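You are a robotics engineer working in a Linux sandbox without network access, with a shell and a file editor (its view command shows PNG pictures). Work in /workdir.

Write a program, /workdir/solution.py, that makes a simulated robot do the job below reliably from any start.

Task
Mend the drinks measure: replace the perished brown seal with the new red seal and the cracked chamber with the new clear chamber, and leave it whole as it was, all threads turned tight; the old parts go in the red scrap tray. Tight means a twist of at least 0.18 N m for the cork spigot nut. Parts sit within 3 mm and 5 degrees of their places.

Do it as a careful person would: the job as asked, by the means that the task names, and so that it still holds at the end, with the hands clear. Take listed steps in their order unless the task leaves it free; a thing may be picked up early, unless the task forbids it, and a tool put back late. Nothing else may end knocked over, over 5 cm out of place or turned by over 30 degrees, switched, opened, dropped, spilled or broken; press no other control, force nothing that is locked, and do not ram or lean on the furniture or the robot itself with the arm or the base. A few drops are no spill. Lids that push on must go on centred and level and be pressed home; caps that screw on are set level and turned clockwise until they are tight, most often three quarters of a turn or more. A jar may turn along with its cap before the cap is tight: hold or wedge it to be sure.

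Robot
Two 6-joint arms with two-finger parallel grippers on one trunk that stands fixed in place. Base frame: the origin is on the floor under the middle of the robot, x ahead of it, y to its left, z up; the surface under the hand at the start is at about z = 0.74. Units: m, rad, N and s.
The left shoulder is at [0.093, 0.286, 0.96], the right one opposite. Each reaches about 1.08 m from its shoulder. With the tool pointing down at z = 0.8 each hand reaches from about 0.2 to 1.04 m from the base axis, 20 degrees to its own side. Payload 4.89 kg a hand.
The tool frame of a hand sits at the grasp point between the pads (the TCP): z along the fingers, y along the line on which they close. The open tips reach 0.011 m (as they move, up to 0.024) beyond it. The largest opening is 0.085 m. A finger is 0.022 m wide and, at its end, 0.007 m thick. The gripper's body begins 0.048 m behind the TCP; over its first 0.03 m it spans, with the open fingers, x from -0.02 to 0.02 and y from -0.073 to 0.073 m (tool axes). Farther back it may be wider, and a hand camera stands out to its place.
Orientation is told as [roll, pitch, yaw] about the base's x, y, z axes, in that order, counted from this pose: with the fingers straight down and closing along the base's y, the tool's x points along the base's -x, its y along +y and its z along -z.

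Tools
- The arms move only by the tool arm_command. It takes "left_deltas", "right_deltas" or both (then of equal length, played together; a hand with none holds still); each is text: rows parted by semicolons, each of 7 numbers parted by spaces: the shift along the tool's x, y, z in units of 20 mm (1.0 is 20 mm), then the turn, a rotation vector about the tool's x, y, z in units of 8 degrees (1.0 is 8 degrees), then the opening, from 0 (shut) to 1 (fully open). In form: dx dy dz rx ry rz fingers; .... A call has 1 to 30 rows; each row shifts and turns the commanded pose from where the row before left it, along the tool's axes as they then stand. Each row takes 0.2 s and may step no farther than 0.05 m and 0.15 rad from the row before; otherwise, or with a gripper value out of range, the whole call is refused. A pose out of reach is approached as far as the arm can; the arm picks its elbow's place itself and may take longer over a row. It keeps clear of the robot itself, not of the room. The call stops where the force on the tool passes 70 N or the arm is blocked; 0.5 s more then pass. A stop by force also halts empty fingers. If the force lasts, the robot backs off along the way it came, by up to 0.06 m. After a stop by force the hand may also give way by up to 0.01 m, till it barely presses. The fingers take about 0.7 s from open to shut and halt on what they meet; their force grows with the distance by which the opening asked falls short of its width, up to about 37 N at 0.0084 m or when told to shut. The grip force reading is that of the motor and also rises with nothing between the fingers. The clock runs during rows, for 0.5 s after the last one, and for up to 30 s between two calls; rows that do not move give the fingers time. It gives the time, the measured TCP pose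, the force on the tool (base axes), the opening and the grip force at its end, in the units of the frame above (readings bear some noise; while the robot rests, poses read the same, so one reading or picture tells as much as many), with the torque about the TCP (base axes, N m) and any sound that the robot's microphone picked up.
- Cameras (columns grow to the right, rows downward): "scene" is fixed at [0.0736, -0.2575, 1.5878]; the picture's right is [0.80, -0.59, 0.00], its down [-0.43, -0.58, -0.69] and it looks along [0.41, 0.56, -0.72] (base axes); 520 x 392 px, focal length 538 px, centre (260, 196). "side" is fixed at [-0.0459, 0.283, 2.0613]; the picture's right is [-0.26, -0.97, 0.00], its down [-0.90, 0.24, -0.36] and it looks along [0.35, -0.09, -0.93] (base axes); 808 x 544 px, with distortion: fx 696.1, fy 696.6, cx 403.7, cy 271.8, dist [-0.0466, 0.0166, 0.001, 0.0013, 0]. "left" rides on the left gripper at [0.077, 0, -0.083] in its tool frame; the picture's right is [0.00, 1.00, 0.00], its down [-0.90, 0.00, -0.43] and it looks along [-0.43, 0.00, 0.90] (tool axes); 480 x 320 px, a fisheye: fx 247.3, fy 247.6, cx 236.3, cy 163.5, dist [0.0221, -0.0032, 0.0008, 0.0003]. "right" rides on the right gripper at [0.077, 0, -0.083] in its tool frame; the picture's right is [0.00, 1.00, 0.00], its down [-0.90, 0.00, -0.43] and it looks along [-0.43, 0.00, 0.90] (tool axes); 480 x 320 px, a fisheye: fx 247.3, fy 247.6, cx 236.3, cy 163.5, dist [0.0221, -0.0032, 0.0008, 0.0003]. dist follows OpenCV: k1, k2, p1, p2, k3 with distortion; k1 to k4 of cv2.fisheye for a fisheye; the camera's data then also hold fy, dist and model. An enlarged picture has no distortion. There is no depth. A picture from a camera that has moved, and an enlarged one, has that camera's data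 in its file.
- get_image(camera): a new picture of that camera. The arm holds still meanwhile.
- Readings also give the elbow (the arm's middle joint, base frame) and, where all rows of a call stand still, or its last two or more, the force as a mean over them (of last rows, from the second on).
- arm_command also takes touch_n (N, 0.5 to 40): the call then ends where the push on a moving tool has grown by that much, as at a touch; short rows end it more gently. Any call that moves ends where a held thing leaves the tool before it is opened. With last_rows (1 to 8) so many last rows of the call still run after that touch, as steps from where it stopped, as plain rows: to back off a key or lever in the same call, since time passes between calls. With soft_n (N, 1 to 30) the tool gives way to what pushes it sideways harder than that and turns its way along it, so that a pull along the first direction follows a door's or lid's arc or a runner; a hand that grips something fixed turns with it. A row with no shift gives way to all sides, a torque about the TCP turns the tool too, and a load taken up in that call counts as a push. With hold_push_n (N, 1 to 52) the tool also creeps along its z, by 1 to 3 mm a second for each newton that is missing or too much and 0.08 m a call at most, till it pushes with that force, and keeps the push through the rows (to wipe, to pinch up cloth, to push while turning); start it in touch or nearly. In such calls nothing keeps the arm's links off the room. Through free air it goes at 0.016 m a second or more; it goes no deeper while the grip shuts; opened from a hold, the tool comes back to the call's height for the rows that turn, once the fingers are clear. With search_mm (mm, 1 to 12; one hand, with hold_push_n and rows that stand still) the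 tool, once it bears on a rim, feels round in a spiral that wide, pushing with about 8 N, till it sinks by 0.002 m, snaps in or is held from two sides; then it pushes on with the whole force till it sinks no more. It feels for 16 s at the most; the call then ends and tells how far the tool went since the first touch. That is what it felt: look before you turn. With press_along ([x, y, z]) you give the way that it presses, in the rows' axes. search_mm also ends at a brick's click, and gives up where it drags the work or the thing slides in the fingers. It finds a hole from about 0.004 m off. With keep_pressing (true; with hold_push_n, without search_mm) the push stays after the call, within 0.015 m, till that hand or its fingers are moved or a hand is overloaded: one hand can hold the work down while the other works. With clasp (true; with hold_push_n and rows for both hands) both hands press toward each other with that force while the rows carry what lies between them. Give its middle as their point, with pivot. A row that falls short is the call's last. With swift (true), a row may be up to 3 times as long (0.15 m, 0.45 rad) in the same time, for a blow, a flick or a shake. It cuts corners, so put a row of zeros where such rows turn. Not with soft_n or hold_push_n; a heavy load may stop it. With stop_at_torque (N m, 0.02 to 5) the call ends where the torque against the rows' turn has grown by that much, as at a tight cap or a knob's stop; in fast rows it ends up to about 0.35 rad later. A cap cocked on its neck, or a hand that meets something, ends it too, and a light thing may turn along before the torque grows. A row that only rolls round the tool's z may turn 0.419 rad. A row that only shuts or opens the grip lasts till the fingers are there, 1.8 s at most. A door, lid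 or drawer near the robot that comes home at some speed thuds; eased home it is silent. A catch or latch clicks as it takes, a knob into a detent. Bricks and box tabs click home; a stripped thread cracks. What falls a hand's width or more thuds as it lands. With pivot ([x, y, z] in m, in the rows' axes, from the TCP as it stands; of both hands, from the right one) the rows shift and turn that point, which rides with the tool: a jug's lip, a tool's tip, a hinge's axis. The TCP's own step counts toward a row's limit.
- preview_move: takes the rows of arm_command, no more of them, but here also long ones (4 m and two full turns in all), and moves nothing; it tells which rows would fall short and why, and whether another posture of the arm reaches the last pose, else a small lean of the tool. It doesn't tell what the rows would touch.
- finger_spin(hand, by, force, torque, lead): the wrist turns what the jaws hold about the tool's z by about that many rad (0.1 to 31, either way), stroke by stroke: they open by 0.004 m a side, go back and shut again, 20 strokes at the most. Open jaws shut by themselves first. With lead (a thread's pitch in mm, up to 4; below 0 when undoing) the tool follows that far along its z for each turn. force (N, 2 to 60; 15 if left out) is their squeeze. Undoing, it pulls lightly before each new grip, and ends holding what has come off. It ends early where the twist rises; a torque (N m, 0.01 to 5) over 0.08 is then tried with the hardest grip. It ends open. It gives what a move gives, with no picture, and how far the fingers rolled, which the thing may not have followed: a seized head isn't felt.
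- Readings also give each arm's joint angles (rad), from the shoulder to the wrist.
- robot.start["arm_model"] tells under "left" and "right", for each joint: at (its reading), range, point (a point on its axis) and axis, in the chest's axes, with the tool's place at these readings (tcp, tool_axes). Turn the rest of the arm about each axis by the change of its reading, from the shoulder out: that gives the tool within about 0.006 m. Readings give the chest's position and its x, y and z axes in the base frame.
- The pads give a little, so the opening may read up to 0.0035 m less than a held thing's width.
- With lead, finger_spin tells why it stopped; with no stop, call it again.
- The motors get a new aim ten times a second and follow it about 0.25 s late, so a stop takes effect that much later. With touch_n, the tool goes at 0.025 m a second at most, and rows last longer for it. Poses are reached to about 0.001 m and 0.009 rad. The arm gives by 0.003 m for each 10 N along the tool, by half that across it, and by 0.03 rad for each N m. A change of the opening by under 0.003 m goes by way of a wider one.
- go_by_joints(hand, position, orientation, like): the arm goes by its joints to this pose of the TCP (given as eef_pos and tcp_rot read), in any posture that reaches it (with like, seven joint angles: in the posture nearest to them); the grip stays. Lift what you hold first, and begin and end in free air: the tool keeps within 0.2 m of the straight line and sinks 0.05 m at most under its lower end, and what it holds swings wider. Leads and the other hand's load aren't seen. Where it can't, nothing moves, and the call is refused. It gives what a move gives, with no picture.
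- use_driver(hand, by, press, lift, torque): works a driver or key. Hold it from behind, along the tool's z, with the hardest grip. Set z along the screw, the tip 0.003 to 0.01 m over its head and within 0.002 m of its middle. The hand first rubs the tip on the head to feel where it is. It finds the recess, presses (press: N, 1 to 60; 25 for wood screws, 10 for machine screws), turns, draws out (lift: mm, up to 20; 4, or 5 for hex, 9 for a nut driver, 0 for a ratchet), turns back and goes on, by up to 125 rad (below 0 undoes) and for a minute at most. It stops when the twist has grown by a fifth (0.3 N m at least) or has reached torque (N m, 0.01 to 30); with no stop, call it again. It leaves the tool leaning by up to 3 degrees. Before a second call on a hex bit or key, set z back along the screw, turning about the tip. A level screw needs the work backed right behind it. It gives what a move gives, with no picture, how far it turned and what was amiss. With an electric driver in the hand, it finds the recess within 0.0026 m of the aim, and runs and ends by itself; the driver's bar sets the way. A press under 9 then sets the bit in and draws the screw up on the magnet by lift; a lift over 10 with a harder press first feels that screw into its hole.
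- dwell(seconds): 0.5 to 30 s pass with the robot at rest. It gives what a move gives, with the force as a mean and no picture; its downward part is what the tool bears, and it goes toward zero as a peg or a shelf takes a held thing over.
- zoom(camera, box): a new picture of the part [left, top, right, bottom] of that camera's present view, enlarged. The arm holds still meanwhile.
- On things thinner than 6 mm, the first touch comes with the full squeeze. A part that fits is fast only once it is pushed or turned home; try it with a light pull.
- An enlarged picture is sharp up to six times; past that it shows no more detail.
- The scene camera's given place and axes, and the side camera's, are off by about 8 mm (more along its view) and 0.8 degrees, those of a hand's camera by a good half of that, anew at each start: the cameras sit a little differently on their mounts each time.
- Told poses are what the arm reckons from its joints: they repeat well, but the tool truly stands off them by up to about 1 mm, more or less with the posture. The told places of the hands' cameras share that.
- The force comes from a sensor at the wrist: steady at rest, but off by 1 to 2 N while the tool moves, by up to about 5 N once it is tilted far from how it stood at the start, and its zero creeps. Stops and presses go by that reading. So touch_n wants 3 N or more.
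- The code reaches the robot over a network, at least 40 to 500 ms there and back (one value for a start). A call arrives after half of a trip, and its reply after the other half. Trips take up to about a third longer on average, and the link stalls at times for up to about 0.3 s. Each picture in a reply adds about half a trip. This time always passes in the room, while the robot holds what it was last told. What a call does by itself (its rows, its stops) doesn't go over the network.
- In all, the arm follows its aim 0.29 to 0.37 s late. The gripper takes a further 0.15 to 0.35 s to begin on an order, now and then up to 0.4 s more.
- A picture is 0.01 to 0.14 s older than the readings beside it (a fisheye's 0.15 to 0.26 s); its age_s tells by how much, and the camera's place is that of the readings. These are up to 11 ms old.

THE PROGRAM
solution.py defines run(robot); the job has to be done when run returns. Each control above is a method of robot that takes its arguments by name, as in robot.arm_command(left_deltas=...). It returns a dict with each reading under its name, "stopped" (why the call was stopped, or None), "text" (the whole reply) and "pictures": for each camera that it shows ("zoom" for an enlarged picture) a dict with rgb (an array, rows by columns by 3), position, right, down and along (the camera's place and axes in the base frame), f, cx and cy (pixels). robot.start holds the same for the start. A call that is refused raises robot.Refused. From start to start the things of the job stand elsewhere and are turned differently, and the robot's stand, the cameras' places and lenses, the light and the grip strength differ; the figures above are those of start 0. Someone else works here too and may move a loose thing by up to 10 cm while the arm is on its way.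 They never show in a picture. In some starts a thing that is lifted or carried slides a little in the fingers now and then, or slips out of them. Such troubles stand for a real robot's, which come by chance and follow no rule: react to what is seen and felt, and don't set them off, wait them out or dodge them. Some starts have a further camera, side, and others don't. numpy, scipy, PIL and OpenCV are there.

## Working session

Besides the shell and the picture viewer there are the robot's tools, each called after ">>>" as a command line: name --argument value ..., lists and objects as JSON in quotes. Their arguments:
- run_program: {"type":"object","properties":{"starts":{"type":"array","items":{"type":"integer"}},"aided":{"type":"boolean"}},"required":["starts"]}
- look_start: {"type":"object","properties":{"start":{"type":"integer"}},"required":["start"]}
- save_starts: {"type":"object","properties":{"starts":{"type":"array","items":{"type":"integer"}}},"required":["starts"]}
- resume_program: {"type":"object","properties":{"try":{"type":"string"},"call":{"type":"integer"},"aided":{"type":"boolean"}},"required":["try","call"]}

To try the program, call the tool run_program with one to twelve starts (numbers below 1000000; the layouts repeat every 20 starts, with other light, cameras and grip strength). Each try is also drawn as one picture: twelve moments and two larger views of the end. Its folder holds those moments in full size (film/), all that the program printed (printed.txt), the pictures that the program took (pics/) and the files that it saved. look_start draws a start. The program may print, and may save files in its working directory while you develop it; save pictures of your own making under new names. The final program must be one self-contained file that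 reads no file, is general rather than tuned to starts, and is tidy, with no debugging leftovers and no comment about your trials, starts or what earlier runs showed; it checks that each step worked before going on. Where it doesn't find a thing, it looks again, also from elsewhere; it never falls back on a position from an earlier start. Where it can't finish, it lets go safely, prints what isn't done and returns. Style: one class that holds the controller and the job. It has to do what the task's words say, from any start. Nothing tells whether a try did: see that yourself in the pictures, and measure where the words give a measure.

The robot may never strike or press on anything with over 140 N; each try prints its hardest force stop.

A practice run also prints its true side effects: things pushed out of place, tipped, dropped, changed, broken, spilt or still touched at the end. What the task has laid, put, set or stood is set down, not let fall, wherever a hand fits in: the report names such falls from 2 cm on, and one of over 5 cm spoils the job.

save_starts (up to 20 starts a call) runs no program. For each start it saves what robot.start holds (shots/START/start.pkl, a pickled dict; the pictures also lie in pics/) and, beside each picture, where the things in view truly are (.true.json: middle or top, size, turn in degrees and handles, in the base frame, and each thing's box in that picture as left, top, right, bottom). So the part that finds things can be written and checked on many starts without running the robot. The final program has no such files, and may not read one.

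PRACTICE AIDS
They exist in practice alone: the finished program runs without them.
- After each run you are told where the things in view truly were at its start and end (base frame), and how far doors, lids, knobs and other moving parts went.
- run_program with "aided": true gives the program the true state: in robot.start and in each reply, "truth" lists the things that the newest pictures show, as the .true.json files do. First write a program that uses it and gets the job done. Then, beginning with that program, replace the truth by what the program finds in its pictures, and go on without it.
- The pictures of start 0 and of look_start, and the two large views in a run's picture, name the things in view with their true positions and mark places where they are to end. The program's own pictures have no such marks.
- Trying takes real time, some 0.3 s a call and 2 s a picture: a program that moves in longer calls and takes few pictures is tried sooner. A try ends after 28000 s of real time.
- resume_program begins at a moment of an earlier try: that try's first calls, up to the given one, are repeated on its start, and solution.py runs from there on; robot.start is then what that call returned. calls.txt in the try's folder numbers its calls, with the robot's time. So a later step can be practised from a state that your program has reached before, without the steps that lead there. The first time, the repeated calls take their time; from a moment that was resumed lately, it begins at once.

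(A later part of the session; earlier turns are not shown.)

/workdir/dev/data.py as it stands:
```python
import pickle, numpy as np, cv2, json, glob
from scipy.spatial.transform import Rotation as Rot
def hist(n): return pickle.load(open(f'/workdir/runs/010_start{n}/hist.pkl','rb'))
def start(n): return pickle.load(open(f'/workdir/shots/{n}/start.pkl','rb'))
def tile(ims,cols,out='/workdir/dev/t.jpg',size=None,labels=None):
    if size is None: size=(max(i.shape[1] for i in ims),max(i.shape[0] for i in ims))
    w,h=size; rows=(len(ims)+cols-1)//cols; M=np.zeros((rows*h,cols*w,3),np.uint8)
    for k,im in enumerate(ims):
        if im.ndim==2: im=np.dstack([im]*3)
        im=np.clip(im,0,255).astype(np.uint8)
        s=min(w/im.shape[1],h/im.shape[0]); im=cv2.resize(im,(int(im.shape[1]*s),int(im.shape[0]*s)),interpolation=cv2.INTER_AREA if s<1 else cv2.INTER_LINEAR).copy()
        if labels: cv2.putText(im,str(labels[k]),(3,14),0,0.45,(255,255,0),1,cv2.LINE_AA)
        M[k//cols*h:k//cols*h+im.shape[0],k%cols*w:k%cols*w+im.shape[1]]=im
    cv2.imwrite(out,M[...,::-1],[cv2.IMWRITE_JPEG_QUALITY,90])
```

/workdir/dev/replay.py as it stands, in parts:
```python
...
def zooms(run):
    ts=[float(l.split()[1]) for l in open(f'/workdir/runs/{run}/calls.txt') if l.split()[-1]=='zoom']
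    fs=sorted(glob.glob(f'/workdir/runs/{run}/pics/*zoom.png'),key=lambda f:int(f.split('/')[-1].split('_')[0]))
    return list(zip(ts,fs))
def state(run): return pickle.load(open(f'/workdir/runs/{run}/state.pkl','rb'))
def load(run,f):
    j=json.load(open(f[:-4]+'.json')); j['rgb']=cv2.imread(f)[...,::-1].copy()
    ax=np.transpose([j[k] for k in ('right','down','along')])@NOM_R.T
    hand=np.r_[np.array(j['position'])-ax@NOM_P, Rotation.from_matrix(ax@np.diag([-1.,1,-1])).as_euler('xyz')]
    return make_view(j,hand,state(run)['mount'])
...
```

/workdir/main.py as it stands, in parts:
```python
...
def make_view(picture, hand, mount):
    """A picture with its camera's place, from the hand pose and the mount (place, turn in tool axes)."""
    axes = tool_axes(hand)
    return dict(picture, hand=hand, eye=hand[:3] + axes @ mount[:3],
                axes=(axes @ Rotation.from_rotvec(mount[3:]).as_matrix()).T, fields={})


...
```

View /workdir/runs/017_start4/film.png

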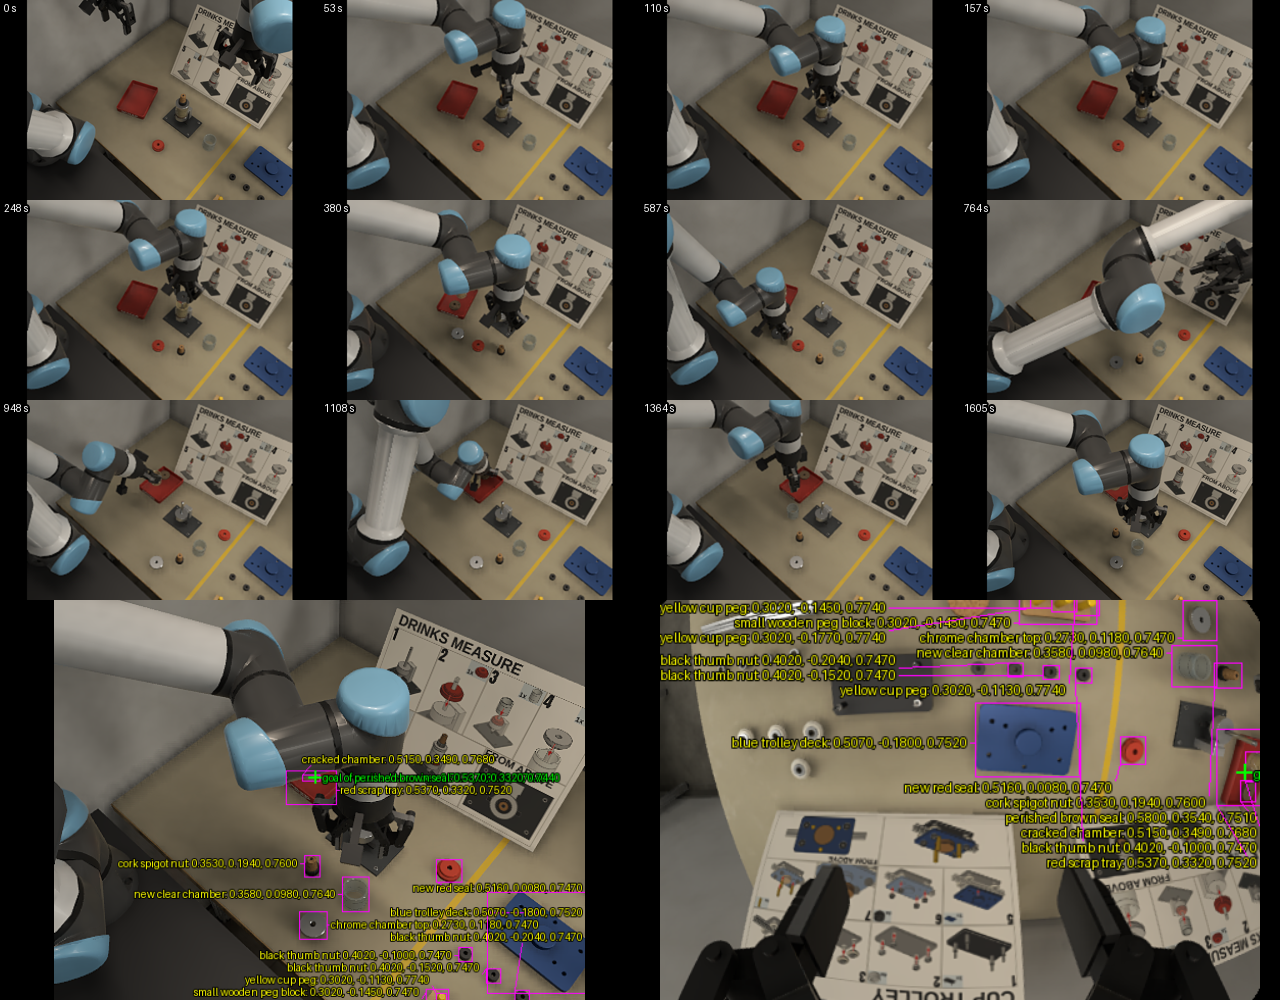

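```bash
cd /workdir; show(){ echo "== $1 $2-$3"; awk -F'[= ]' -v a=$2 -v b=$3 '$1=="t" && $2>=a && $2<=b' runs/017_start$1/log.txt | grep -E "TRUE|choose|TOUCH|hold|tray" | sed 's/ fit \[[^]]*\]//; s/Tray(middle=array//; s/np.float64//' | cut -c1-135 | head -$4; }; show 4 715 770 9; show 4 825 1010 16; show 15 454 600 10; show 16 560 640 5;  show 16 828 900 6; show 16 1255 1330 6; show 16 1550 1620 6; show 19 475 550 7; show 19 1132 1190 6;  show 19 1356 1420 6
```

```text
== 4 715-770
t=715 TRUE new seal [0.398 0.145 0.747] tilt 180 [ 0. -0. -1.] 0.88
t=715 choose [ 0.3888  0.1444  0.7664  0.     -0.6981  0.    ] 576
t=734 hold new seal [ 0.0056 -0.0002  0.0225] -140.2 0.66 0.0432
t=734 choose [ 0.5111  0.0137  0.7658  0.      1.17   -0.8   ] 1056
t=740 hold new seal [ 0.0059 -0.0001  0.0219] -140.2 0.66 0.0432
t=749   move TOUCH [0.5107 0.0139 0.7403] err [  4.5  -3.7  27.5  19.  -26. ] [-0.5 -1.7 -2.9]
t=770 tray ([0.42, 0.35]), yaw=(0.3490658503988659))
== 4 825-1010
t=825 TRUE cracked chamber [0.479 0.259 0.764] tilt 0 [0. 0. 1.] 0.52
t=825 choose [0.4793 0.2584 0.7801 0.     0.     0.8   ] 576
t=844 choose [0.4454 0.3601 0.7845 0.     0.     0.3491] 6
t=846 hold cracked chamber [ 0.0001 -0.0001  0.0167] 0.0 0.66 0.0432
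t=853   move TOUCH [0.4458 0.3604 0.7588] err [-0.1  0.1 25.7 -2.  -4. ] [-0.6 -0.3  0.1]
t=860 tray ([0.4175, 0.35  ]), yaw=(0.3490658503988659))
t=872 TRUE cracked chamber [0.446 0.36  0.768] tilt 0 [0. 0. 1.] 0.55
t=877 tray ([0.4175, 0.35  ]), yaw=(0.3490658503988659))
t=889 TRUE perished seal [0.392 0.34  0.751] tilt 0 [0. 0. 1.] 0.57
t=889 choose [ 0.3919  0.3401  0.7687  0.      0.     -0.2   ] 576
t=910 tray ([0.42, 0.35]), yaw=(0.3490658503988659))
t=923 TRUE perished seal [0.384 0.304 0.751] tilt 180 [ 0.  0. -1.] 0.82
t=923 choose [0.3843 0.3042 0.7685 0.     0.     0.4   ] 600
t=956 tray ([0.535, 0.33 ]), yaw=(0.0))
t=968 TRUE perished seal [0.58  0.353 0.751] tilt 180 [-0.  0. -1.] 0.68
t=968 choose [0.5867 0.3528 0.7694 0.     0.4363 0.    ] 576
== 15 454-600
t=454 TRUE cork spigot nut [0.53  0.387 0.752] tilt 102 [ 0.38 -0.91 -0.18] 0.64
t=454 choose [ 0.5302  0.3884  0.7648  0.     -0.8727  1.972 ] 96
t=466   move TOUCH [0.5302 0.3884 0.7728] err [ 0.9 -0.3 13.4  5.   1.7] [0.6 1.  3.5]
t=483 TRUE cork spigot nut [0.53  0.387 0.752] tilt 102 [ 0.39 -0.9  -0.18] 0.65
t=483 choose [ 0.5266  0.397   0.7695  0.     -0.1745  2.    ] 96
t=494   move TOUCH [0.5266 0.397  0.7775] err [ 0.3  1.   9.6  2.  -1.5] [0.4 0.2 2.2]
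t=511 TRUE cork spigot nut [0.537 0.39  0.752] tilt 102 [ 0.26 -0.95 -0.18] 0.62
t=511 choose [ 0.5365  0.394   0.7668  0.     -0.6109  1.8   ] 72
t=523   move TOUCH [0.5365 0.394  0.7748] err [ 0.4  1.2  4.  -4.  -0.1] [1.2 0.7 0.4]
t=539 TRUE cork spigot nut [0.537 0.39  0.752] tilt 102 [ 0.26 -0.95 -0.18] 0.64
== 16 560-640
t=560 TRUE new chamber [0.634 0.087 0.762] tilt 90 [0.88 0.47 0.  ] 0.61
t=560 choose [ 0.6288  0.084   0.7747  0.     -0.6109  0.4852] 24
t=588 TRUE new chamber [0.634 0.087 0.762] tilt 90 [0.88 0.47 0.  ] 0.6
t=588 choose [ 0.6291  0.0839  0.7745  0.     -0.6109  0.4852] 24
t=617 TRUE new chamber [0.634 0.087 0.762] tilt 90 [0.88 0.47 0.  ] 0.6
== 16 828-900
t=828 TRUE new seal [0.415 0.214 0.764] tilt 46 [-0.12 -0.7   0.7 ] 0.88
t=828 choose [0.4158 0.218  0.776  0.     0.1745 1.4   ] 96
t=841   move TOUCH [0.4158 0.218  0.78  ] err [ 0.  -0.4  5.1  0.   0.5] [ 0.  -1.   1.4]
t=857 TRUE new seal [0.415 0.214 0.764] tilt 46 [-0.12 -0.7   0.7 ] 0.88
t=857 choose [ 0.4132  0.2067  0.7733  0.      0.6981 -1.8   ] 96
t=869   move TOUCH [0.4132 0.2067 0.7813] err [ 0.3 -0.2  4.3  2.  -0.1] [0.4 1.  3. ]
== 16 1255-1330
t=1255 TRUE perished seal [0.468 0.174 0.753] tilt 166 [ 0.26  0.04 -0.96] 0.88
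t=1255 choose [ 0.4573  0.1739  0.7689  0.     -0.6981  0.    ] 96
t=1268   move TOUCH [0.4573 0.1739 0.7689] err [ 0.8 -0.5  2.9  1.  -1.9] [ 0.6 -0.9 -0.7]
t=1274 tray ([0.3825, 0.1575]), yaw=(1.3962634015954636))
t=1288 TRUE perished seal [0.468 0.174 0.753] tilt 165 [ 0.26  0.03 -0.97] 0.88
t=1288 choose [ 0.4571  0.1735  0.7678  0.     -0.6981  0.    ] 96
== 16 1550-1620
t=1550 TRUE cork spigot nut [0.409 0.18  0.756] tilt 102 [ 0.83 -0.54 -0.17] 0.71
t=1550 choose [ 0.3999  0.1859  0.7749  0.      0.1745 -0.6   ] 48
t=1561   move TOUCH [0.3999 0.1859 0.7829] err [-0.3 -0.1 11.6 -4.   1.5] [-0.3 -0.6  2.3]
t=1575 TRUE cork spigot nut [0.403 0.168 0.756] tilt 101 [ 0.93 -0.33 -0.16] 0.73
t=1575 choose [ 0.3975  0.1692  0.772   0.      0.5236 -0.3382] 48
t=1584   move TOUCH [0.3975 0.1692 0.78  ] err [ 0.4 -0.4 36.8  0.   0.4] [ 0.7 -0.4  2.4]
== 19 475-550
t=475 TRUE new chamber [0.44  0.134 0.762] tilt 90 [0.56 0.83 0.  ] 0.49
t=475 choose [ 0.4364  0.1287  0.7736  0.     -0.6981  0.9773] 96
t=483   move TOUCH [0.4364 0.1287 0.7816] err [ 0.7 -0.1 15.1  5.   2.1] [-2.9 -0.1  0.2]
t=495 TRUE new chamber [0.44  0.134 0.762] tilt 90 [-0.56 -0.83  0.  ] 0.49
t=495 choose [ 0.4308  0.1206  0.7685  0.      1.1345 -2.1678] 96
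t=507   move TOUCH [0.4308 0.1206 0.7765] err [ 0.7  0.  20.7 -9.   2.5] [-4.3  0.1 -0.9]
t=521 TRUE new chamber [0.44  0.134 0.762] tilt 90 [0.56 0.83 0.  ] 0.49
== 19 1132-1190
t=1132 TRUE perished seal [0.463 0.163 0.751] tilt 164 [ 0.27 -0.   -0.96] 0.77
t=1132 choose [ 0.4523  0.163   0.7655  0.     -0.7854  0.    ] 96
t=1140   move TOUCH [0.4523 0.163  0.7735] err [ 0.4 -0.7 27.4 -7.  -7.6] [-1.3  1.4 -1.2]
t=1145 tray ([0.465, 0.37 ]), yaw=(-0.5235987755982988))
t=1156 TRUE perished seal [0.463 0.163 0.751] tilt 164 [ 0.27  0.03 -0.96] 0.74
t=1156 choose [ 0.4523  0.1631  0.7652  0.     -0.7854  0.    ] 72
== 19 1356-1420
t=1356 TRUE cork spigot nut [0.442 0.291 0.752] tilt 102 [ 0.64 -0.75 -0.18] 0.62
t=1356 choose [ 0.4378  0.2972  0.7697  0.     -0.3491  2.2763] 72
t=1367   move TOUCH [0.4378 0.2972 0.7777] err [ 0.1  0.3 10.9 -2.   2.1] [-2.4 -1.1  2.7]
t=1381 TRUE cork spigot nut [0.442 0.291 0.752] tilt 102 [ 0.64 -0.75 -0.18] 0.61
t=1381 choose [ 0.4376  0.2974  0.7702  0.     -0.3491  2.2799] 72
t=1391   move TOUCH [0.4376 0.2974 0.7782] err [ 0.2  1.1 10.  -5.   0.1] [-1.5 -1.   3.3]
```

```bash
cd /workdir; cat > dev/r2.py <<'EOF'
from replay import *
def recs(n,run='017'):
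    run=f'{run}_start{n}'; zs=zooms(run); R=pickle.load(open(f'/workdir/runs/{run}/rec.pkl','rb')); mount=state(run)['mount']
    for r in R: r['file']=zs[r['z']][1]; r['mount']=mount; r['run']=run
    return R
def rview(r):
    j=json.load(open(r['file'][:-4]+'.json')); j['rgb']=cv2.imread(r['file'])[...,::-1].copy(); return make_view(j,r['hand'],r['mount'])
if __name__=='__main__':
    ims=[];labs=[]
    for n,t in ((4,968),(15,454),(16,828),(16,1255),(16,1550),(19,475),(19,1132),(19,1356)):
        r=min([r for r in recs(n) if r['tag']=='inspect'],key=lambda r:abs(r['t']-t)); ims.append(rview(r)['rgb']*1.3); labs.append(f'{n} {t}')
    tile(ims,4,size=(380,380),labels=labs)
EOF
cd dev; python3 r2.py
```

```text
(no output)
```

View /workdir/dev/t.jpg

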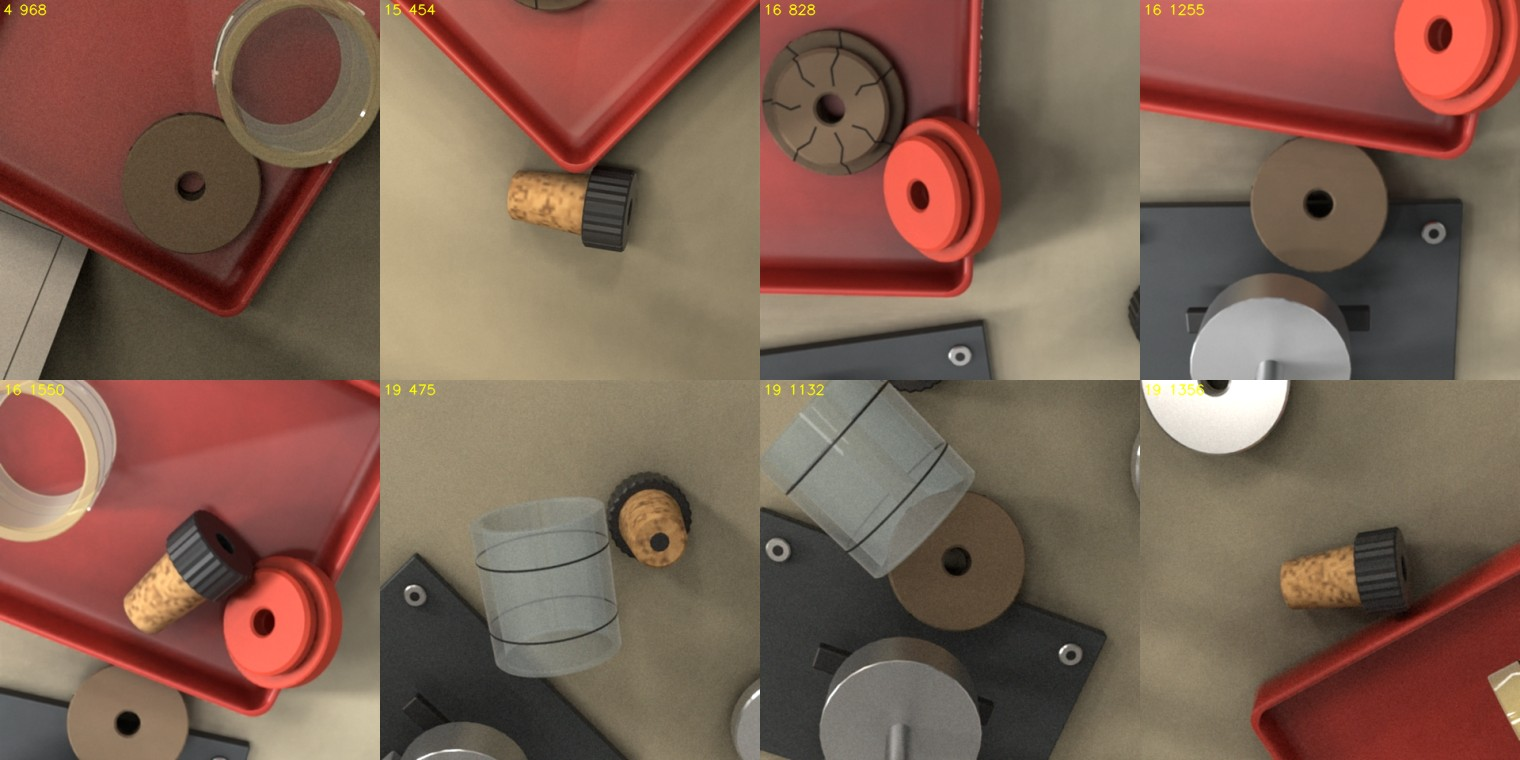

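```bash
cd /workdir; wc -l main.py; sed -n 1,520p main.py
```

```text
1013 main.py
"""Mends the drinks measure with the left hand.

Its parts are solids of revolution. They are found by fitting their outlines to
the edges in enlarged pictures of the hand camera, which is first calibrated on
the measure itself. Each move of a part is checked by touch and by sight, and is
done again from wherever the part turns out to be.

Lengths are in metres, those of the shapes in millimetres. A hand pose is the
array (x, y, z, roll, pitch, yaw).
"""
import itertools
from collections import namedtuple

import cv2
import numpy as np
from scipy.optimize import least_squares
from scipy.spatial.transform import Rotation

# profile: corners (radius, height) from the foot up; rings: circles that show as edges;
# rests: tilts in degrees at which it may lie; hold: height at which the pads take it.
Shape = namedtuple('Shape', 'profile rings rests hold clear')
# seat: height of its foot over the table in the whole measure; tint: colour against the table's.
Part = namedtuple('Part', 'name shape seat tint')
Pose = namedtuple('Pose', 'middle axis')
Tray = namedtuple('Tray', 'middle yaw')

SEAL = Shape(((22, 0), (22, 7.4), (17.7, 8), (17.7, 12.7), (16.4, 14)),
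             ((22, 0.6), (22, 7.4), (17.7, 12.7), (16.4, 14), (4.4, 13.1), (4.4, 0.9)),
             (0, 20, 160, 180), 4, False)
TUBE = Shape(((22, 0), (22, 48)),
             ((22, 0.3), (18, 0.5), (22.2, 12), (22.2, 36), (22, 47.7), (18, 47.5)),
             (0, 15, 90), 27, True)
LID = Shape(((16.4, 0), (17.7, 1.3), (17.7, 6), (23, 6.4), (23, 14), (22.3, 15)),
            ((16.4, 0), (17.7, 1.3), (4.5, 1), (23, 6.4), (23, 13.9), (22.3, 15), (4.5, 13.8), (5.3, 15)),
            (0, 20, 160, 180), 14.5, False)
SPIGOT = Shape(((14, 0), (14, 13.5), (10.6, 14.1), (8.5, 40.1), (7.5, 41)),
               ((14, 0.8), (13.7, 13.5), (10.6, 14.2), (8.5, 40.1), (2.9, 41.1)),
               (0, 15, 90, 102, 180), 7, False)
CROWN = Shape(((23, 0), (23, 8), (14, 9), (14, 22.5), (10.6, 23.1), (8.5, 49.1), (7.5, 50)),
              ((23, 7.9), (22.3, 9), (14, 9.8), (13.7, 22.5), (10.6, 23.2), (8.5, 49.1), (2.9, 50.1)),
              (0,), 0, False)

HEAD = Part('head of the measure', CROWN, 0.122, (0.21, -0.24))
NUT = Part('cork spigot nut', SPIGOT, 0.131, (0.21, -0.24))
TOP = Part('chrome top', LID, 0.116, (-0.06, 0.16))
OLD_CHAMBER = Part('cracked chamber', TUBE, 0.074, None)
OLD_SEAL = Part('perished seal', SEAL, 0.066, (0.11, -0.06))
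NEW_SEAL = Part('new seal', SEAL, 0.066, (0.9, -0.08))
NEW_CHAMBER = Part('new chamber', TUBE, 0.074, None)
SCRAP = (OLD_CHAMBER, OLD_SEAL)

TABLE_GUESS = 0.74
ROD_TIP = 0.1386
THREAD_START = 0.137
LEAD = 0.00125
TIGHT, VERY_TIGHT = 0.23, 0.34        # N m, both over the twist that is asked for
TRAY_SIZE = np.array([0.15, 0.115])
TRAY_FLOOR, TRAY_RIM = 0.004, 0.024
HOVER, SURVEY = 0.205, 0.34           # heights of the hand over the table
FAINT = 0.3                           # outline score that will do where a part is expected
FULL_GAP, FINGER_REACH = 0.085, 0.0232
WRIST_RANGE = 2.8
STIFFNESS = np.array([6700, 6700, 3300])  # N/m

UP = np.array([0.0, 0.0, 1.0])
RISE = np.eye(6)[2]
STILL = (np.zeros(3), np.zeros(3))
SHIFTS = np.eye(6)[:3]
CELL = 0.0025
GRID = np.stack(np.meshgrid(np.arange(0.1, 0.9, CELL), np.arange(-0.4, 0.8, CELL), indexing='ij'), -1)


# ---------------------------------------------------------------- geometry

def norm(vectors):
    return np.linalg.norm(vectors, axis=-1)


def unit(vectors):
    return vectors / (norm(vectors)[..., None] + 1e-12)


def wrap(angle, period=2 * np.pi):
    return (angle + period / 2) % period - period / 2


def heading(yaw):
    return np.array([np.cos(yaw), np.sin(yaw), 0.0])


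def hand_pose(position, yaw=0.0, pitch=0.0):
    return np.array([*position, 0.0, pitch, yaw])


def tool_axes(hand):
    return Rotation.from_euler('xyz', hand[..., 3:]).as_matrix() @ np.diag([-1.0, 1.0, -1.0])


def axes_about(axis):
    side = unit(np.cross(axis, np.eye(3)[np.abs(axis).argmin()]))
    return np.array([side, np.cross(axis, side), axis])


def height(shape):
    return shape.profile[-1][1] / 1000


def width(shape):
    return max(radius for radius, _ in shape.profile) / 500


def finger_reach(shape):
    """How far the fingers end beyond the TCP when they grip a shape."""
    return FINGER_REACH + (0.036 - width(shape)) * 0.11


def depth(shape, axis):
    """How far the lowest point of a shape lies under its middle."""
    radius, level = np.array(shape.profile).T / 1000
    return np.max(radius * norm(axis[:2]) - (level - height(shape) / 2) * axis[2])


def resting(shape, spot, floor, axis=UP):
    return Pose(np.array([*spot[:2], floor + depth(shape, axis)]), axis)


def rest_axes(shape):
    return [np.cos(tilt) * UP + np.sin(tilt) * heading(yaw) for tilt in np.radians(shape.rests)
            for yaw in np.linspace(0, 2 * np.pi, 1 + int(30 * np.sin(tilt)), endpoint=False)]


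def tray_distance(tray, points):
    """How far points lie outside the tray's outline; below zero inside it."""
    axes = np.array([heading(tray.yaw), heading(tray.yaw + np.pi / 2)])[:, :2]
    return (np.abs((points[..., :2] - tray.middle) @ axes.T) - TRAY_SIZE / 2).max(-1)


def hand_points(gap):
    """Points that fill the fingers, the gripper, its camera and the wrist, in tool axes."""
    inner = gap / 2
    boxes = [(-0.011, 0.011, inner, inner + 0.007, 0.015, FINGER_REACH - 0.001),
             (-0.011, 0.011, inner, inner + 0.0135, -0.02, 0.015),
             (-0.018, 0.018, inner, inner + 0.031, -0.048, -0.022),
             (-0.02, 0.02, 0, 0.07, -0.078, -0.048),
             (-0.037, 0.037, 0, 0.037, -0.15, -0.078),
             (-0.056, 0.095, 0, 0.014, -0.11, -0.078),
             (-0.05, 0.05, 0, 0.05, -0.28, -0.15)]
    points = []
    for box in boxes:
        spacing = 0.008 if box[4] > -0.12 else 0.018
        sides = [np.linspace(a, b, 2 + int((b - a) / spacing)) for a, b in np.reshape(box, (3, 2))]
        points += itertools.product(*sides)
    return np.vstack([points, np.multiply(points, [1, -1, 1])])


def on_grid(layer, points):
    cells = np.rint((points[..., :2] - GRID[0, 0]) / CELL).astype(int)
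    return layer[cells[..., 0].clip(0, layer.shape[0] - 1), cells[..., 1].clip(0, layer.shape[1] - 1)]


# ---------------------------------------------------------------- pictures

def make_view(picture, hand, mount):
    """A picture with its camera's place, from the hand pose and the mount (place, turn in tool axes)."""
    axes = tool_axes(hand)
    return dict(picture, hand=hand, eye=hand[:3] + axes @ mount[:3],
                axes=(axes @ Rotation.from_rotvec(mount[3:]).as_matrix()).T, fields={})


def project(view, points):
    local = (points - view['eye']) @ view['axes'].T
    flat = local[..., :2] / np.maximum(local[..., 2:], 1e-3)
    if view.get('model') == 'fisheye':
        angle = np.arctan(norm(flat))[..., None]
        flat = unit(flat) * angle * np.polyval([*view['dist'][::-1], 1], angle ** 2)
    return flat * view['f'] + [view['cx'], view['cy']]


def sample(image, view, points):
    """The image's values at rows of points; zero outside it."""
    return cv2.remap(image, project(view, points).astype(np.float32), None, cv2.INTER_LINEAR)


def log_colours(view, blur):
    return np.log(cv2.GaussianBlur(view['rgb'].astype(np.float32), (0, 0), blur) + 6)


def hues(view):
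    """Red against green, blue against green, and brightness."""
    red, green, blue = cv2.split(log_colours(view, 1.5))
    return np.dstack([red - green, blue - green, green])


def edge_field(view, blur):
    """Strength and direction of the edges, as vectors at twice their angle."""
    fields, blur = view['fields'], round(max(blur, 0.8), 1)
    if 'sharp' not in fields:
        colours = log_colours(view, 1.0)
        grey = colours.mean(2, keepdims=True)
        image = grey + 4 * cv2.GaussianBlur(colours - grey, (0, 0), 1.0)
        dx, dy = cv2.Sobel(image, -1, 1, 0), cv2.Sobel(image, -1, 0, 1)
        edges = np.dstack([(dy * dy - dx * dx).sum(2), (-2 * dx * dy).sum(2)])
        strength = norm(edges) + 3 * np.median(norm(edges)) + 1e-5
        fields['sharp'] = edges / np.sqrt(strength * cv2.dilate(strength, np.ones((7, 7))))[..., None]
    if blur not in fields:
        fields[blur] = cv2.GaussianBlur(fields['sharp'], (0, 0), blur) * np.float32(np.hypot(1, blur / 1.5))
    return fields[blur]


def outline(shape, pose, eye):
    """Points and tangents of the edges that the eye sees, counted from the shape's middle."""
    axes, half = axes_about(pose.axis), UP * height(shape) * 500
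    eye = axes @ (eye - pose.middle) * 1000 + half
    points, tangents = [], []
    for radius, level in shape.rings:
        angles = np.linspace(0, 2 * np.pi, int(8 + 2.5 * radius), endpoint=False)
        points.append(np.c_[radius * np.cos(angles), radius * np.sin(angles), np.full_like(angles, level)])
        tangents.append(np.c_[-np.sin(angles), np.cos(angles), np.zeros_like(angles)])
    for (r0, z0), (r1, z1) in zip(shape.profile, shape.profile[1:]):
        slope = (r1 - r0) / (z1 - z0)
        graze = (r0 + slope * (eye[2] - z0)) / (norm(eye[:2]) + 1e-9)
        if z1 - z0 > 4 and abs(graze) < 1:
            for side in (-1, 1):
                out = heading(np.arctan2(eye[1], eye[0]) + side * np.arccos(graze))
                levels = np.arange(1.5, z1 - z0 - 1, 3)[:, None]
                points.append((r0 + slope * levels) * out + (z0 + levels) * UP)
                tangents.append(np.tile(slope * out + UP, (len(levels), 1)))
    points, tangents = np.vstack(points), np.vstack(tangents)
    if not shape.clear:
        rays = points[:, None] + unit(eye - points)[:, None] * np.geomspace(1.3, 70, 24)[:, None]
        radii, levels = np.transpose(shape.profile)
        hidden = (norm(rays[..., :2]) < np.interp(rays[..., 2], levels, radii, 0, 0) - 0.25).any(1)
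        points, tangents = points[~hidden], tangents[~hidden]
    return (points - half) @ axes / 1000, tangents @ axes / 1000


def match(views, shape, pose, moves, blur):
    """How well the outline lies on edges after each small move (shift, turn) of the pose."""
    total = 0
    for view in views:
        points, tangents = (rows[::1 + (blur > 0.0015)] for rows in outline(shape, pose, view['eye']))
        placed = pose.middle + points
        du, dv = unit(project(view, placed + tangents) - project(view, placed)).T
        moved = placed + moves[:, None, :3]
        if moves[:, 3:].any():
            moved += np.cross(moves[:, None, 3:], points)
        edges = sample(edge_field(view, blur * view['f'] / norm(pose.middle - view['eye'])), view, moved)
        total += (edges[..., 0] @ (du * du - dv * dv) + edges[..., 1] @ (2 * du * dv)) / len(points)
    return total / len(views)


def sweep(views, shape, pose, reach, step, directions=SHIFTS[:2]):
    """The best (score, pose) on a lattice of shifts round a pose."""
    ticks = np.arange(-reach, reach + step / 2, step)
    moves = np.array(list(itertools.product(ticks, repeat=len(directions)))) @ directions
    scores = match(views, shape, pose, moves, 0.6 * step)
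    return scores.max(), Pose(pose.middle + moves[scores.argmax(), :3], pose.axis)


def refine(views, shape, pose, turns=(), shifts=SHIFTS):
    """Climbs to the best (score, pose) nearby; the pose may turn about the given axes."""
    directions = np.vstack([shifts, *[np.r_[0, 0, 0, 35 * axis] for axis in turns]])
    moves = np.array(list(itertools.product((0, -1, 1), repeat=len(directions)))) @ directions
    for step in (0.0015, 0.0007, 0.0003, 0.0001):
        for _ in range(8):
            scores = match(views, shape, pose, moves * step, max(0.7 * step, 0.0003))
            best = moves[scores.argmax()] * step
            if not best.any():
                break
            pose = Pose(pose.middle + best[:3], unit(pose.axis + np.cross(best[3:], pose.axis)))
    return scores.max(), pose


def ranked(fits):
    return sorted(fits, key=lambda fit: -fit[0])


def convincing(shape, score):
    return score > (0.38 if shape.clear else 0.45)


class MeasureMender:
    """Controls the left arm and does the job.

    RuntimeError stands for a mishap after which a step is tried again,
    LookupError for a thing that is nowhere to be seen.
    """

    def __init__(self, robot):
        self.robot = robot
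        self.reading = robot.dwell(seconds=0.5)
        self.aim = self.hand()
        self.gap = FULL_GAP
        self.lens = robot.get_image(camera='left')['pictures']['left']
        axes = tool_axes(self.aim)
        turn = Rotation.from_matrix(axes.T @ np.transpose([self.lens[key] for key in ('right', 'down', 'along')]))
        self.mount = np.r_[(self.lens['position'] - self.aim[:3]) @ axes, turn.as_rotvec()]
        self.table = TABLE_GUESS
        self.table_hue = None
        self.clutter = None               # grid cells that are not bare table
        self.rod = None                   # x and y of the measure's axis
        self.tray = None
        self.places = {}                  # where each part was last seen or put
        self.held = None
        self.hold = None                  # pose of the held part in tool axes
        self.failed = []                 # hand poses at which the present step has failed

    # ------------------------------------------------------------ arm

    def hand(self):
        """The measured hand pose, its yaw counted on as far as the wrist is wound."""
        hand = np.r_[self.reading['left_eef_pos'], self.reading['left_tcp_rot']]
        wound = self.wrist() - self.reading['left_joint angles'][0]
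        hand[5] = wound + wrap(hand[5] - wound)
        return hand

    def force(self):
        return np.array(self.reading['left_wrist_force'])

    def torque(self):
        return self.reading['left_torque'][2]

    def rows_text(self, rows):
        return '; '.join(' '.join(f'{value:.5f}' for value in
                                  (*shift / 0.02, *turn / np.radians(8), self.gap / FULL_GAP))
                         for shift, turn in rows)

    @staticmethod
    def rows_along(way):
        axes = tool_axes(way)
        return [((end - start)[:3] @ here, Rotation.from_matrix(here.T @ there).as_rotvec())
                for start, end, here, there in zip(way, way[1:], axes, axes[1:])]

    def send(self, rows, **options):
        """Plays rows and tells why they were stopped, if they were."""
        self.reading = self.robot.arm_command(left_deltas=self.rows_text(rows), **options)
        stop = self.reading['stopped']
        if stop:
            self.aim = self.hand() - np.r_[self.force() / STIFFNESS, 0, 0, 0]
        if self.held and not self.gap:
            if 'left the tool' in (stop or '') or self.reading['left_finger_gap'] < width(self.held.shape) / 4:
                self.places[self.held] = resting(self.held.shape, self.aim, self.table)
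                self.held = None
                raise RuntimeError('it slipped out of the fingers')
        return stop

    def move(self, goal, step=0.04, trim=0.3, touch=None):
        """Goes straight to a hand pose and tells whether a touch ended the move.

        The share trim of the error that is left is made good in the next move.
        """
        change = goal - self.aim
        count = 1 + int(max(norm(change[:3]) / step, norm(change[3:]) / 0.14))
        way = np.linspace(self.aim, goal, count + 1)
        for first in range(0, count, 28):
            leg = way[first:first + 29]
            self.aim = leg[-1]
            rest = [STILL] * 2 * (first + 28 >= count)
            stop = self.send(self.rows_along(leg) + rest, **({'touch_n': touch} if touch else {}))
            if stop and 'as was asked' in stop:
                return True
            if stop:
                raise RuntimeError(f'the arm was stopped ({stop})')
        error = self.hand() - goal
        if norm(error[:3]) > 0.008 or norm(error[3:]) > 0.06:
            self.aim = self.hand()
            raise RuntimeError('the arm fell short')
        self.aim = goal + trim * error
        return False

    def twist(self, angle, lead=0.0, **options):
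        """Rolls the tool clockwise, following a thread; tells whether it was stopped."""
        count, advance = 1 + int(abs(angle) / 0.41), lead * angle / (2 * np.pi)
        self.aim = self.aim - [0, 0, advance, 0, 0, angle]
        return bool(self.send([(UP * advance / count, UP * angle / count)] * count, **options))

    def wrist(self):
        return self.reading['left_joint angles'][6]

    def fingers(self, gap):
        self.gap = gap
        self.send([STILL])

    def reachable(self, goal):
        above = hand_pose([*goal[:2], self.aim[2]], goal[5], goal[4])
        way = np.vstack([np.linspace(self.aim, above, 16), np.linspace(above, goal, 6)[1:]])
        reply = self.robot.preview_move(left_deltas=self.rows_text(self.rows_along(way)))
        return 'fall short' not in reply['text']

    def clear_height(self):
        """The height at which the fingers and their load pass over the measure."""
        if not self.held:
            return self.table + HOVER
        return self.table + ROD_TIP + 0.015 + norm(self.hold.middle) + height(self.held.shape) / 2

    def lift(self, level=0.0):
        """Rises clear of the measure, feeling its way while a part may still be on the rod."""
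        goal = self.aim + RISE * (max(level, self.clear_height()) - self.aim[2])
        if goal[2] > self.aim[2] + 0.002:
            wary = self.held and norm(self.aim[:2] - self.rod) < 0.03
            if self.move(goal, step=0.005, trim=0, touch=15) if wary else self.move(goal):
                self.release()
                raise RuntimeError('it caught on something while rising')

    def travel(self, goal):
        """Goes up, then across to over the goal, and down as far as the way is clear."""
        level = max(goal[2], self.clear_height())
        self.lift(level)
        for z in sorted({max(level, self.aim[2] - 0.003), level}, reverse=True):
            self.move(goal + RISE * (z - goal[2]))

    def lower(self, goal):
        """Feels its way down to a hand pose, and tells whether it got there without a touch."""
        return not any(self.move(goal + RISE * offset, step=0.005, trim=trim, touch=5)
                       for offset, trim in ((0.008, 0.6), (0.004, 0.5), (0.0, 0.3)))

    # ------------------------------------------------------------ seeing

    def look(self, point, half):
        """An enlarged view of what lies within half of a point."""
        lens, frame = make_view(self.lens, self.hand(), self.mount), np.array(self.lens['rgb'].shape[1::-1])
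        size = lens['f'] * half / norm(point - lens['eye'])
        pixel = np.clip(project(lens, point), 10, frame - 10)
        box = np.clip([pixel - size, pixel + size], 0, frame).astype(int).ravel().tolist()
        return make_view(self.robot.zoom(camera='left', box=box)['pictures']['zoom'], self.hand(), self.mount)

    def overview(self, spot, yaw=0.0):
        """A view from high up of the table round a spot, clear of the fingers."""
        spot = np.clip(spot[:2], [0.3, -0.15], [0.62, 0.42])
        self.travel(hand_pose([*spot, self.table + SURVEY], yaw))
        return self.look(np.array([*spot, self.table]), 0.185)

    def survey(self, yaw=0.0):
        rows = np.array([0.4, 0.24, 0.08, -0.08])
        return [self.overview([x, y], yaw) for x, ys in ((0.38, rows), (0.55, rows[::-1])) for y in ys]

    def tints(self, view, level):
        """Colours against the table's on the grid at some height, and which cells are in view."""
        image = np.dstack([hues(view) - self.table_hue, np.ones(view['rgb'].shape[:2])]).astype(np.float32)
        values = sample(image, view, np.dstack([GRID, np.full(GRID.shape[:2], self.table + level)]))
        return values[..., :3], values[..., 3] > 0.99

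    def map_clutter(self, views):
        """Marks the cells that no view shows as bare table or as the yellow tape on it."""
        bare = np.zeros(GRID.shape[:2], bool)
        for view in views:
            tint, seen = self.tints(view, 0)
            red, blue, light = np.moveaxis(tint, -1, 0)
            plain = (np.abs(red) < 0.035) & (np.abs(blue) < 0.05)
            tape = (blue < 0) & (red > -0.02) & (red < -0.3 * blue) & (light > -0.3)
            bare |= seen & (plain | tape) & (light > -0.6)
        self.clutter = cv2.medianBlur((~bare).astype(np.uint8), 5) > 0

    def candidates(self, part, views, axes):
        """The likeliest poses of a part in wide views, the best first."""
        shape, fits = part.shape, []
        floor = self.table + (part.seat if part is HEAD else 0)
        spots = GRID[10::20, 10::20].reshape(-1, 2)
        if part is not HEAD:
            spots = spots[on_grid(self.relief(), spots) < 0.12]
        for view in views:
            pixels = project(view, np.c_[spots, np.full(len(spots), floor)])
            for spot in spots[((pixels > 0) & (pixels < view['rgb'].shape[1::-1])).all(1)]:
                fits += [(*sweep([view], shape, resting(shape, spot, floor, axis), 0.024, 0.003), view)
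                         for axis in axes]
            if part is not HEAD:
                for axis in (UP, -UP):
                    over_rod = resting(shape, self.rod, self.table + 0.105, axis)
                    fits.append((*sweep([view], shape, over_rod, 0.042, 0.003, SHIFTS[2:]), view))
        distinct = []
        for _, pose, view in ranked(fits)[:400]:
            if len(distinct) < 8 and all(norm(pose.middle - other.middle) > 0.02 for _, other in distinct):
                if self.plausible(part, view, pose):
                    distinct.append(refine([view], shape, pose, shifts=SHIFTS[:2]))
        return [pose for _, pose in ranked(distinct)]

    def plausible(self, part, view, pose):
        """Whether there is room for the part in this pose, and the colour there is the part's."""
        bottom = pose.middle[2] - depth(part.shape, pose.axis) - self.table
        if part is not HEAD:
            if bottom < (NEW_SEAL.seat if norm(pose.middle[:2] - self.rod) < 0.025 else 0) - 0.004:
                return False
            for other, place in self.places.items():
                if other != part and norm((pose.middle - place.middle)[:2]) < 0.025:
                    if bottom < place.middle[2] + depth(other.shape, -place.axis) - self.table - 0.01:
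                        return False
        if part.tint is None:
            return True
        corners = project(view, pose.middle + outline(part.shape, pose, view['eye'])[0]).astype(np.int32)
        inside = cv2.fillConvexPoly(np.zeros(view['rgb'].shape[:2], np.uint8), cv2.convexHull(corners), 1) > 0
        misses = norm((hues(view)[inside] - self.table_hue)[:, :2] - part.tint)
        return np.sum(misses < 0.06 + 0.25 * norm(part.tint)) > 0.12 * inside.sum()

    def view_from_over(self, pose, swing=0.0):
        """A close view of a place, with the camera on the side that the measure does not hide."""
        to_rod = self.rod - pose.middle[:2]
        facing = np.clip(np.arctan2(to_rod[1], to_rod[0]), -1.3, 1.3) * (0.02 < norm(to_rod) < 0.11)
        level = self.table + max(HOVER, on_grid(self.relief(), pose.middle) + 0.08)
        self.travel(hand_pose([*pose.middle[:2], level], facing + swing))
        return self.look(pose.middle, 0.06)

    def confirm(self, part, pose, view):
        """The pose made exact if the view shows the part just about there, or None."""
        score, seen = refine([view], part.shape, sweep([view], part.shape, pose, 0.003, 0.001)[1])
        if score > FAINT and norm(seen.middle - pose.middle) < 0.0045:
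            return refine([view], part.shape, Pose(np.r_[seen.middle[:2], pose.middle[2]], pose.axis),
                          shifts=SHIFTS[:2])[1] if self.plausible(part, view, seen) else None
        return None

    def inspect(self, part, guess):
        """Looks closely from two sides; gives the part's pose, or None if it is not there."""
        shape, views = part.shape, [self.view_from_over(guess, swing) for swing in (-0.5, 0.5)]
        floor = guess.middle[2] - depth(shape, guess.axis)
        rough = ranked(sweep(views, shape, resting(shape, guess.middle, floor, axis), 0.021, 0.003)
                       for axis in rest_axes(shape))
        level_ones = [pose for _, pose in rough if abs(pose.axis[2]) > 0.999]
        fits = [refine(views, shape, pose) for pose in level_ones]
        for pose in level_ones + [pose for _, pose in rough[:3]]:
            score, pose = refine(views, shape, pose, axes_about(pose.axis)[:2])
            fits.append((score - 0.03, pose))
```

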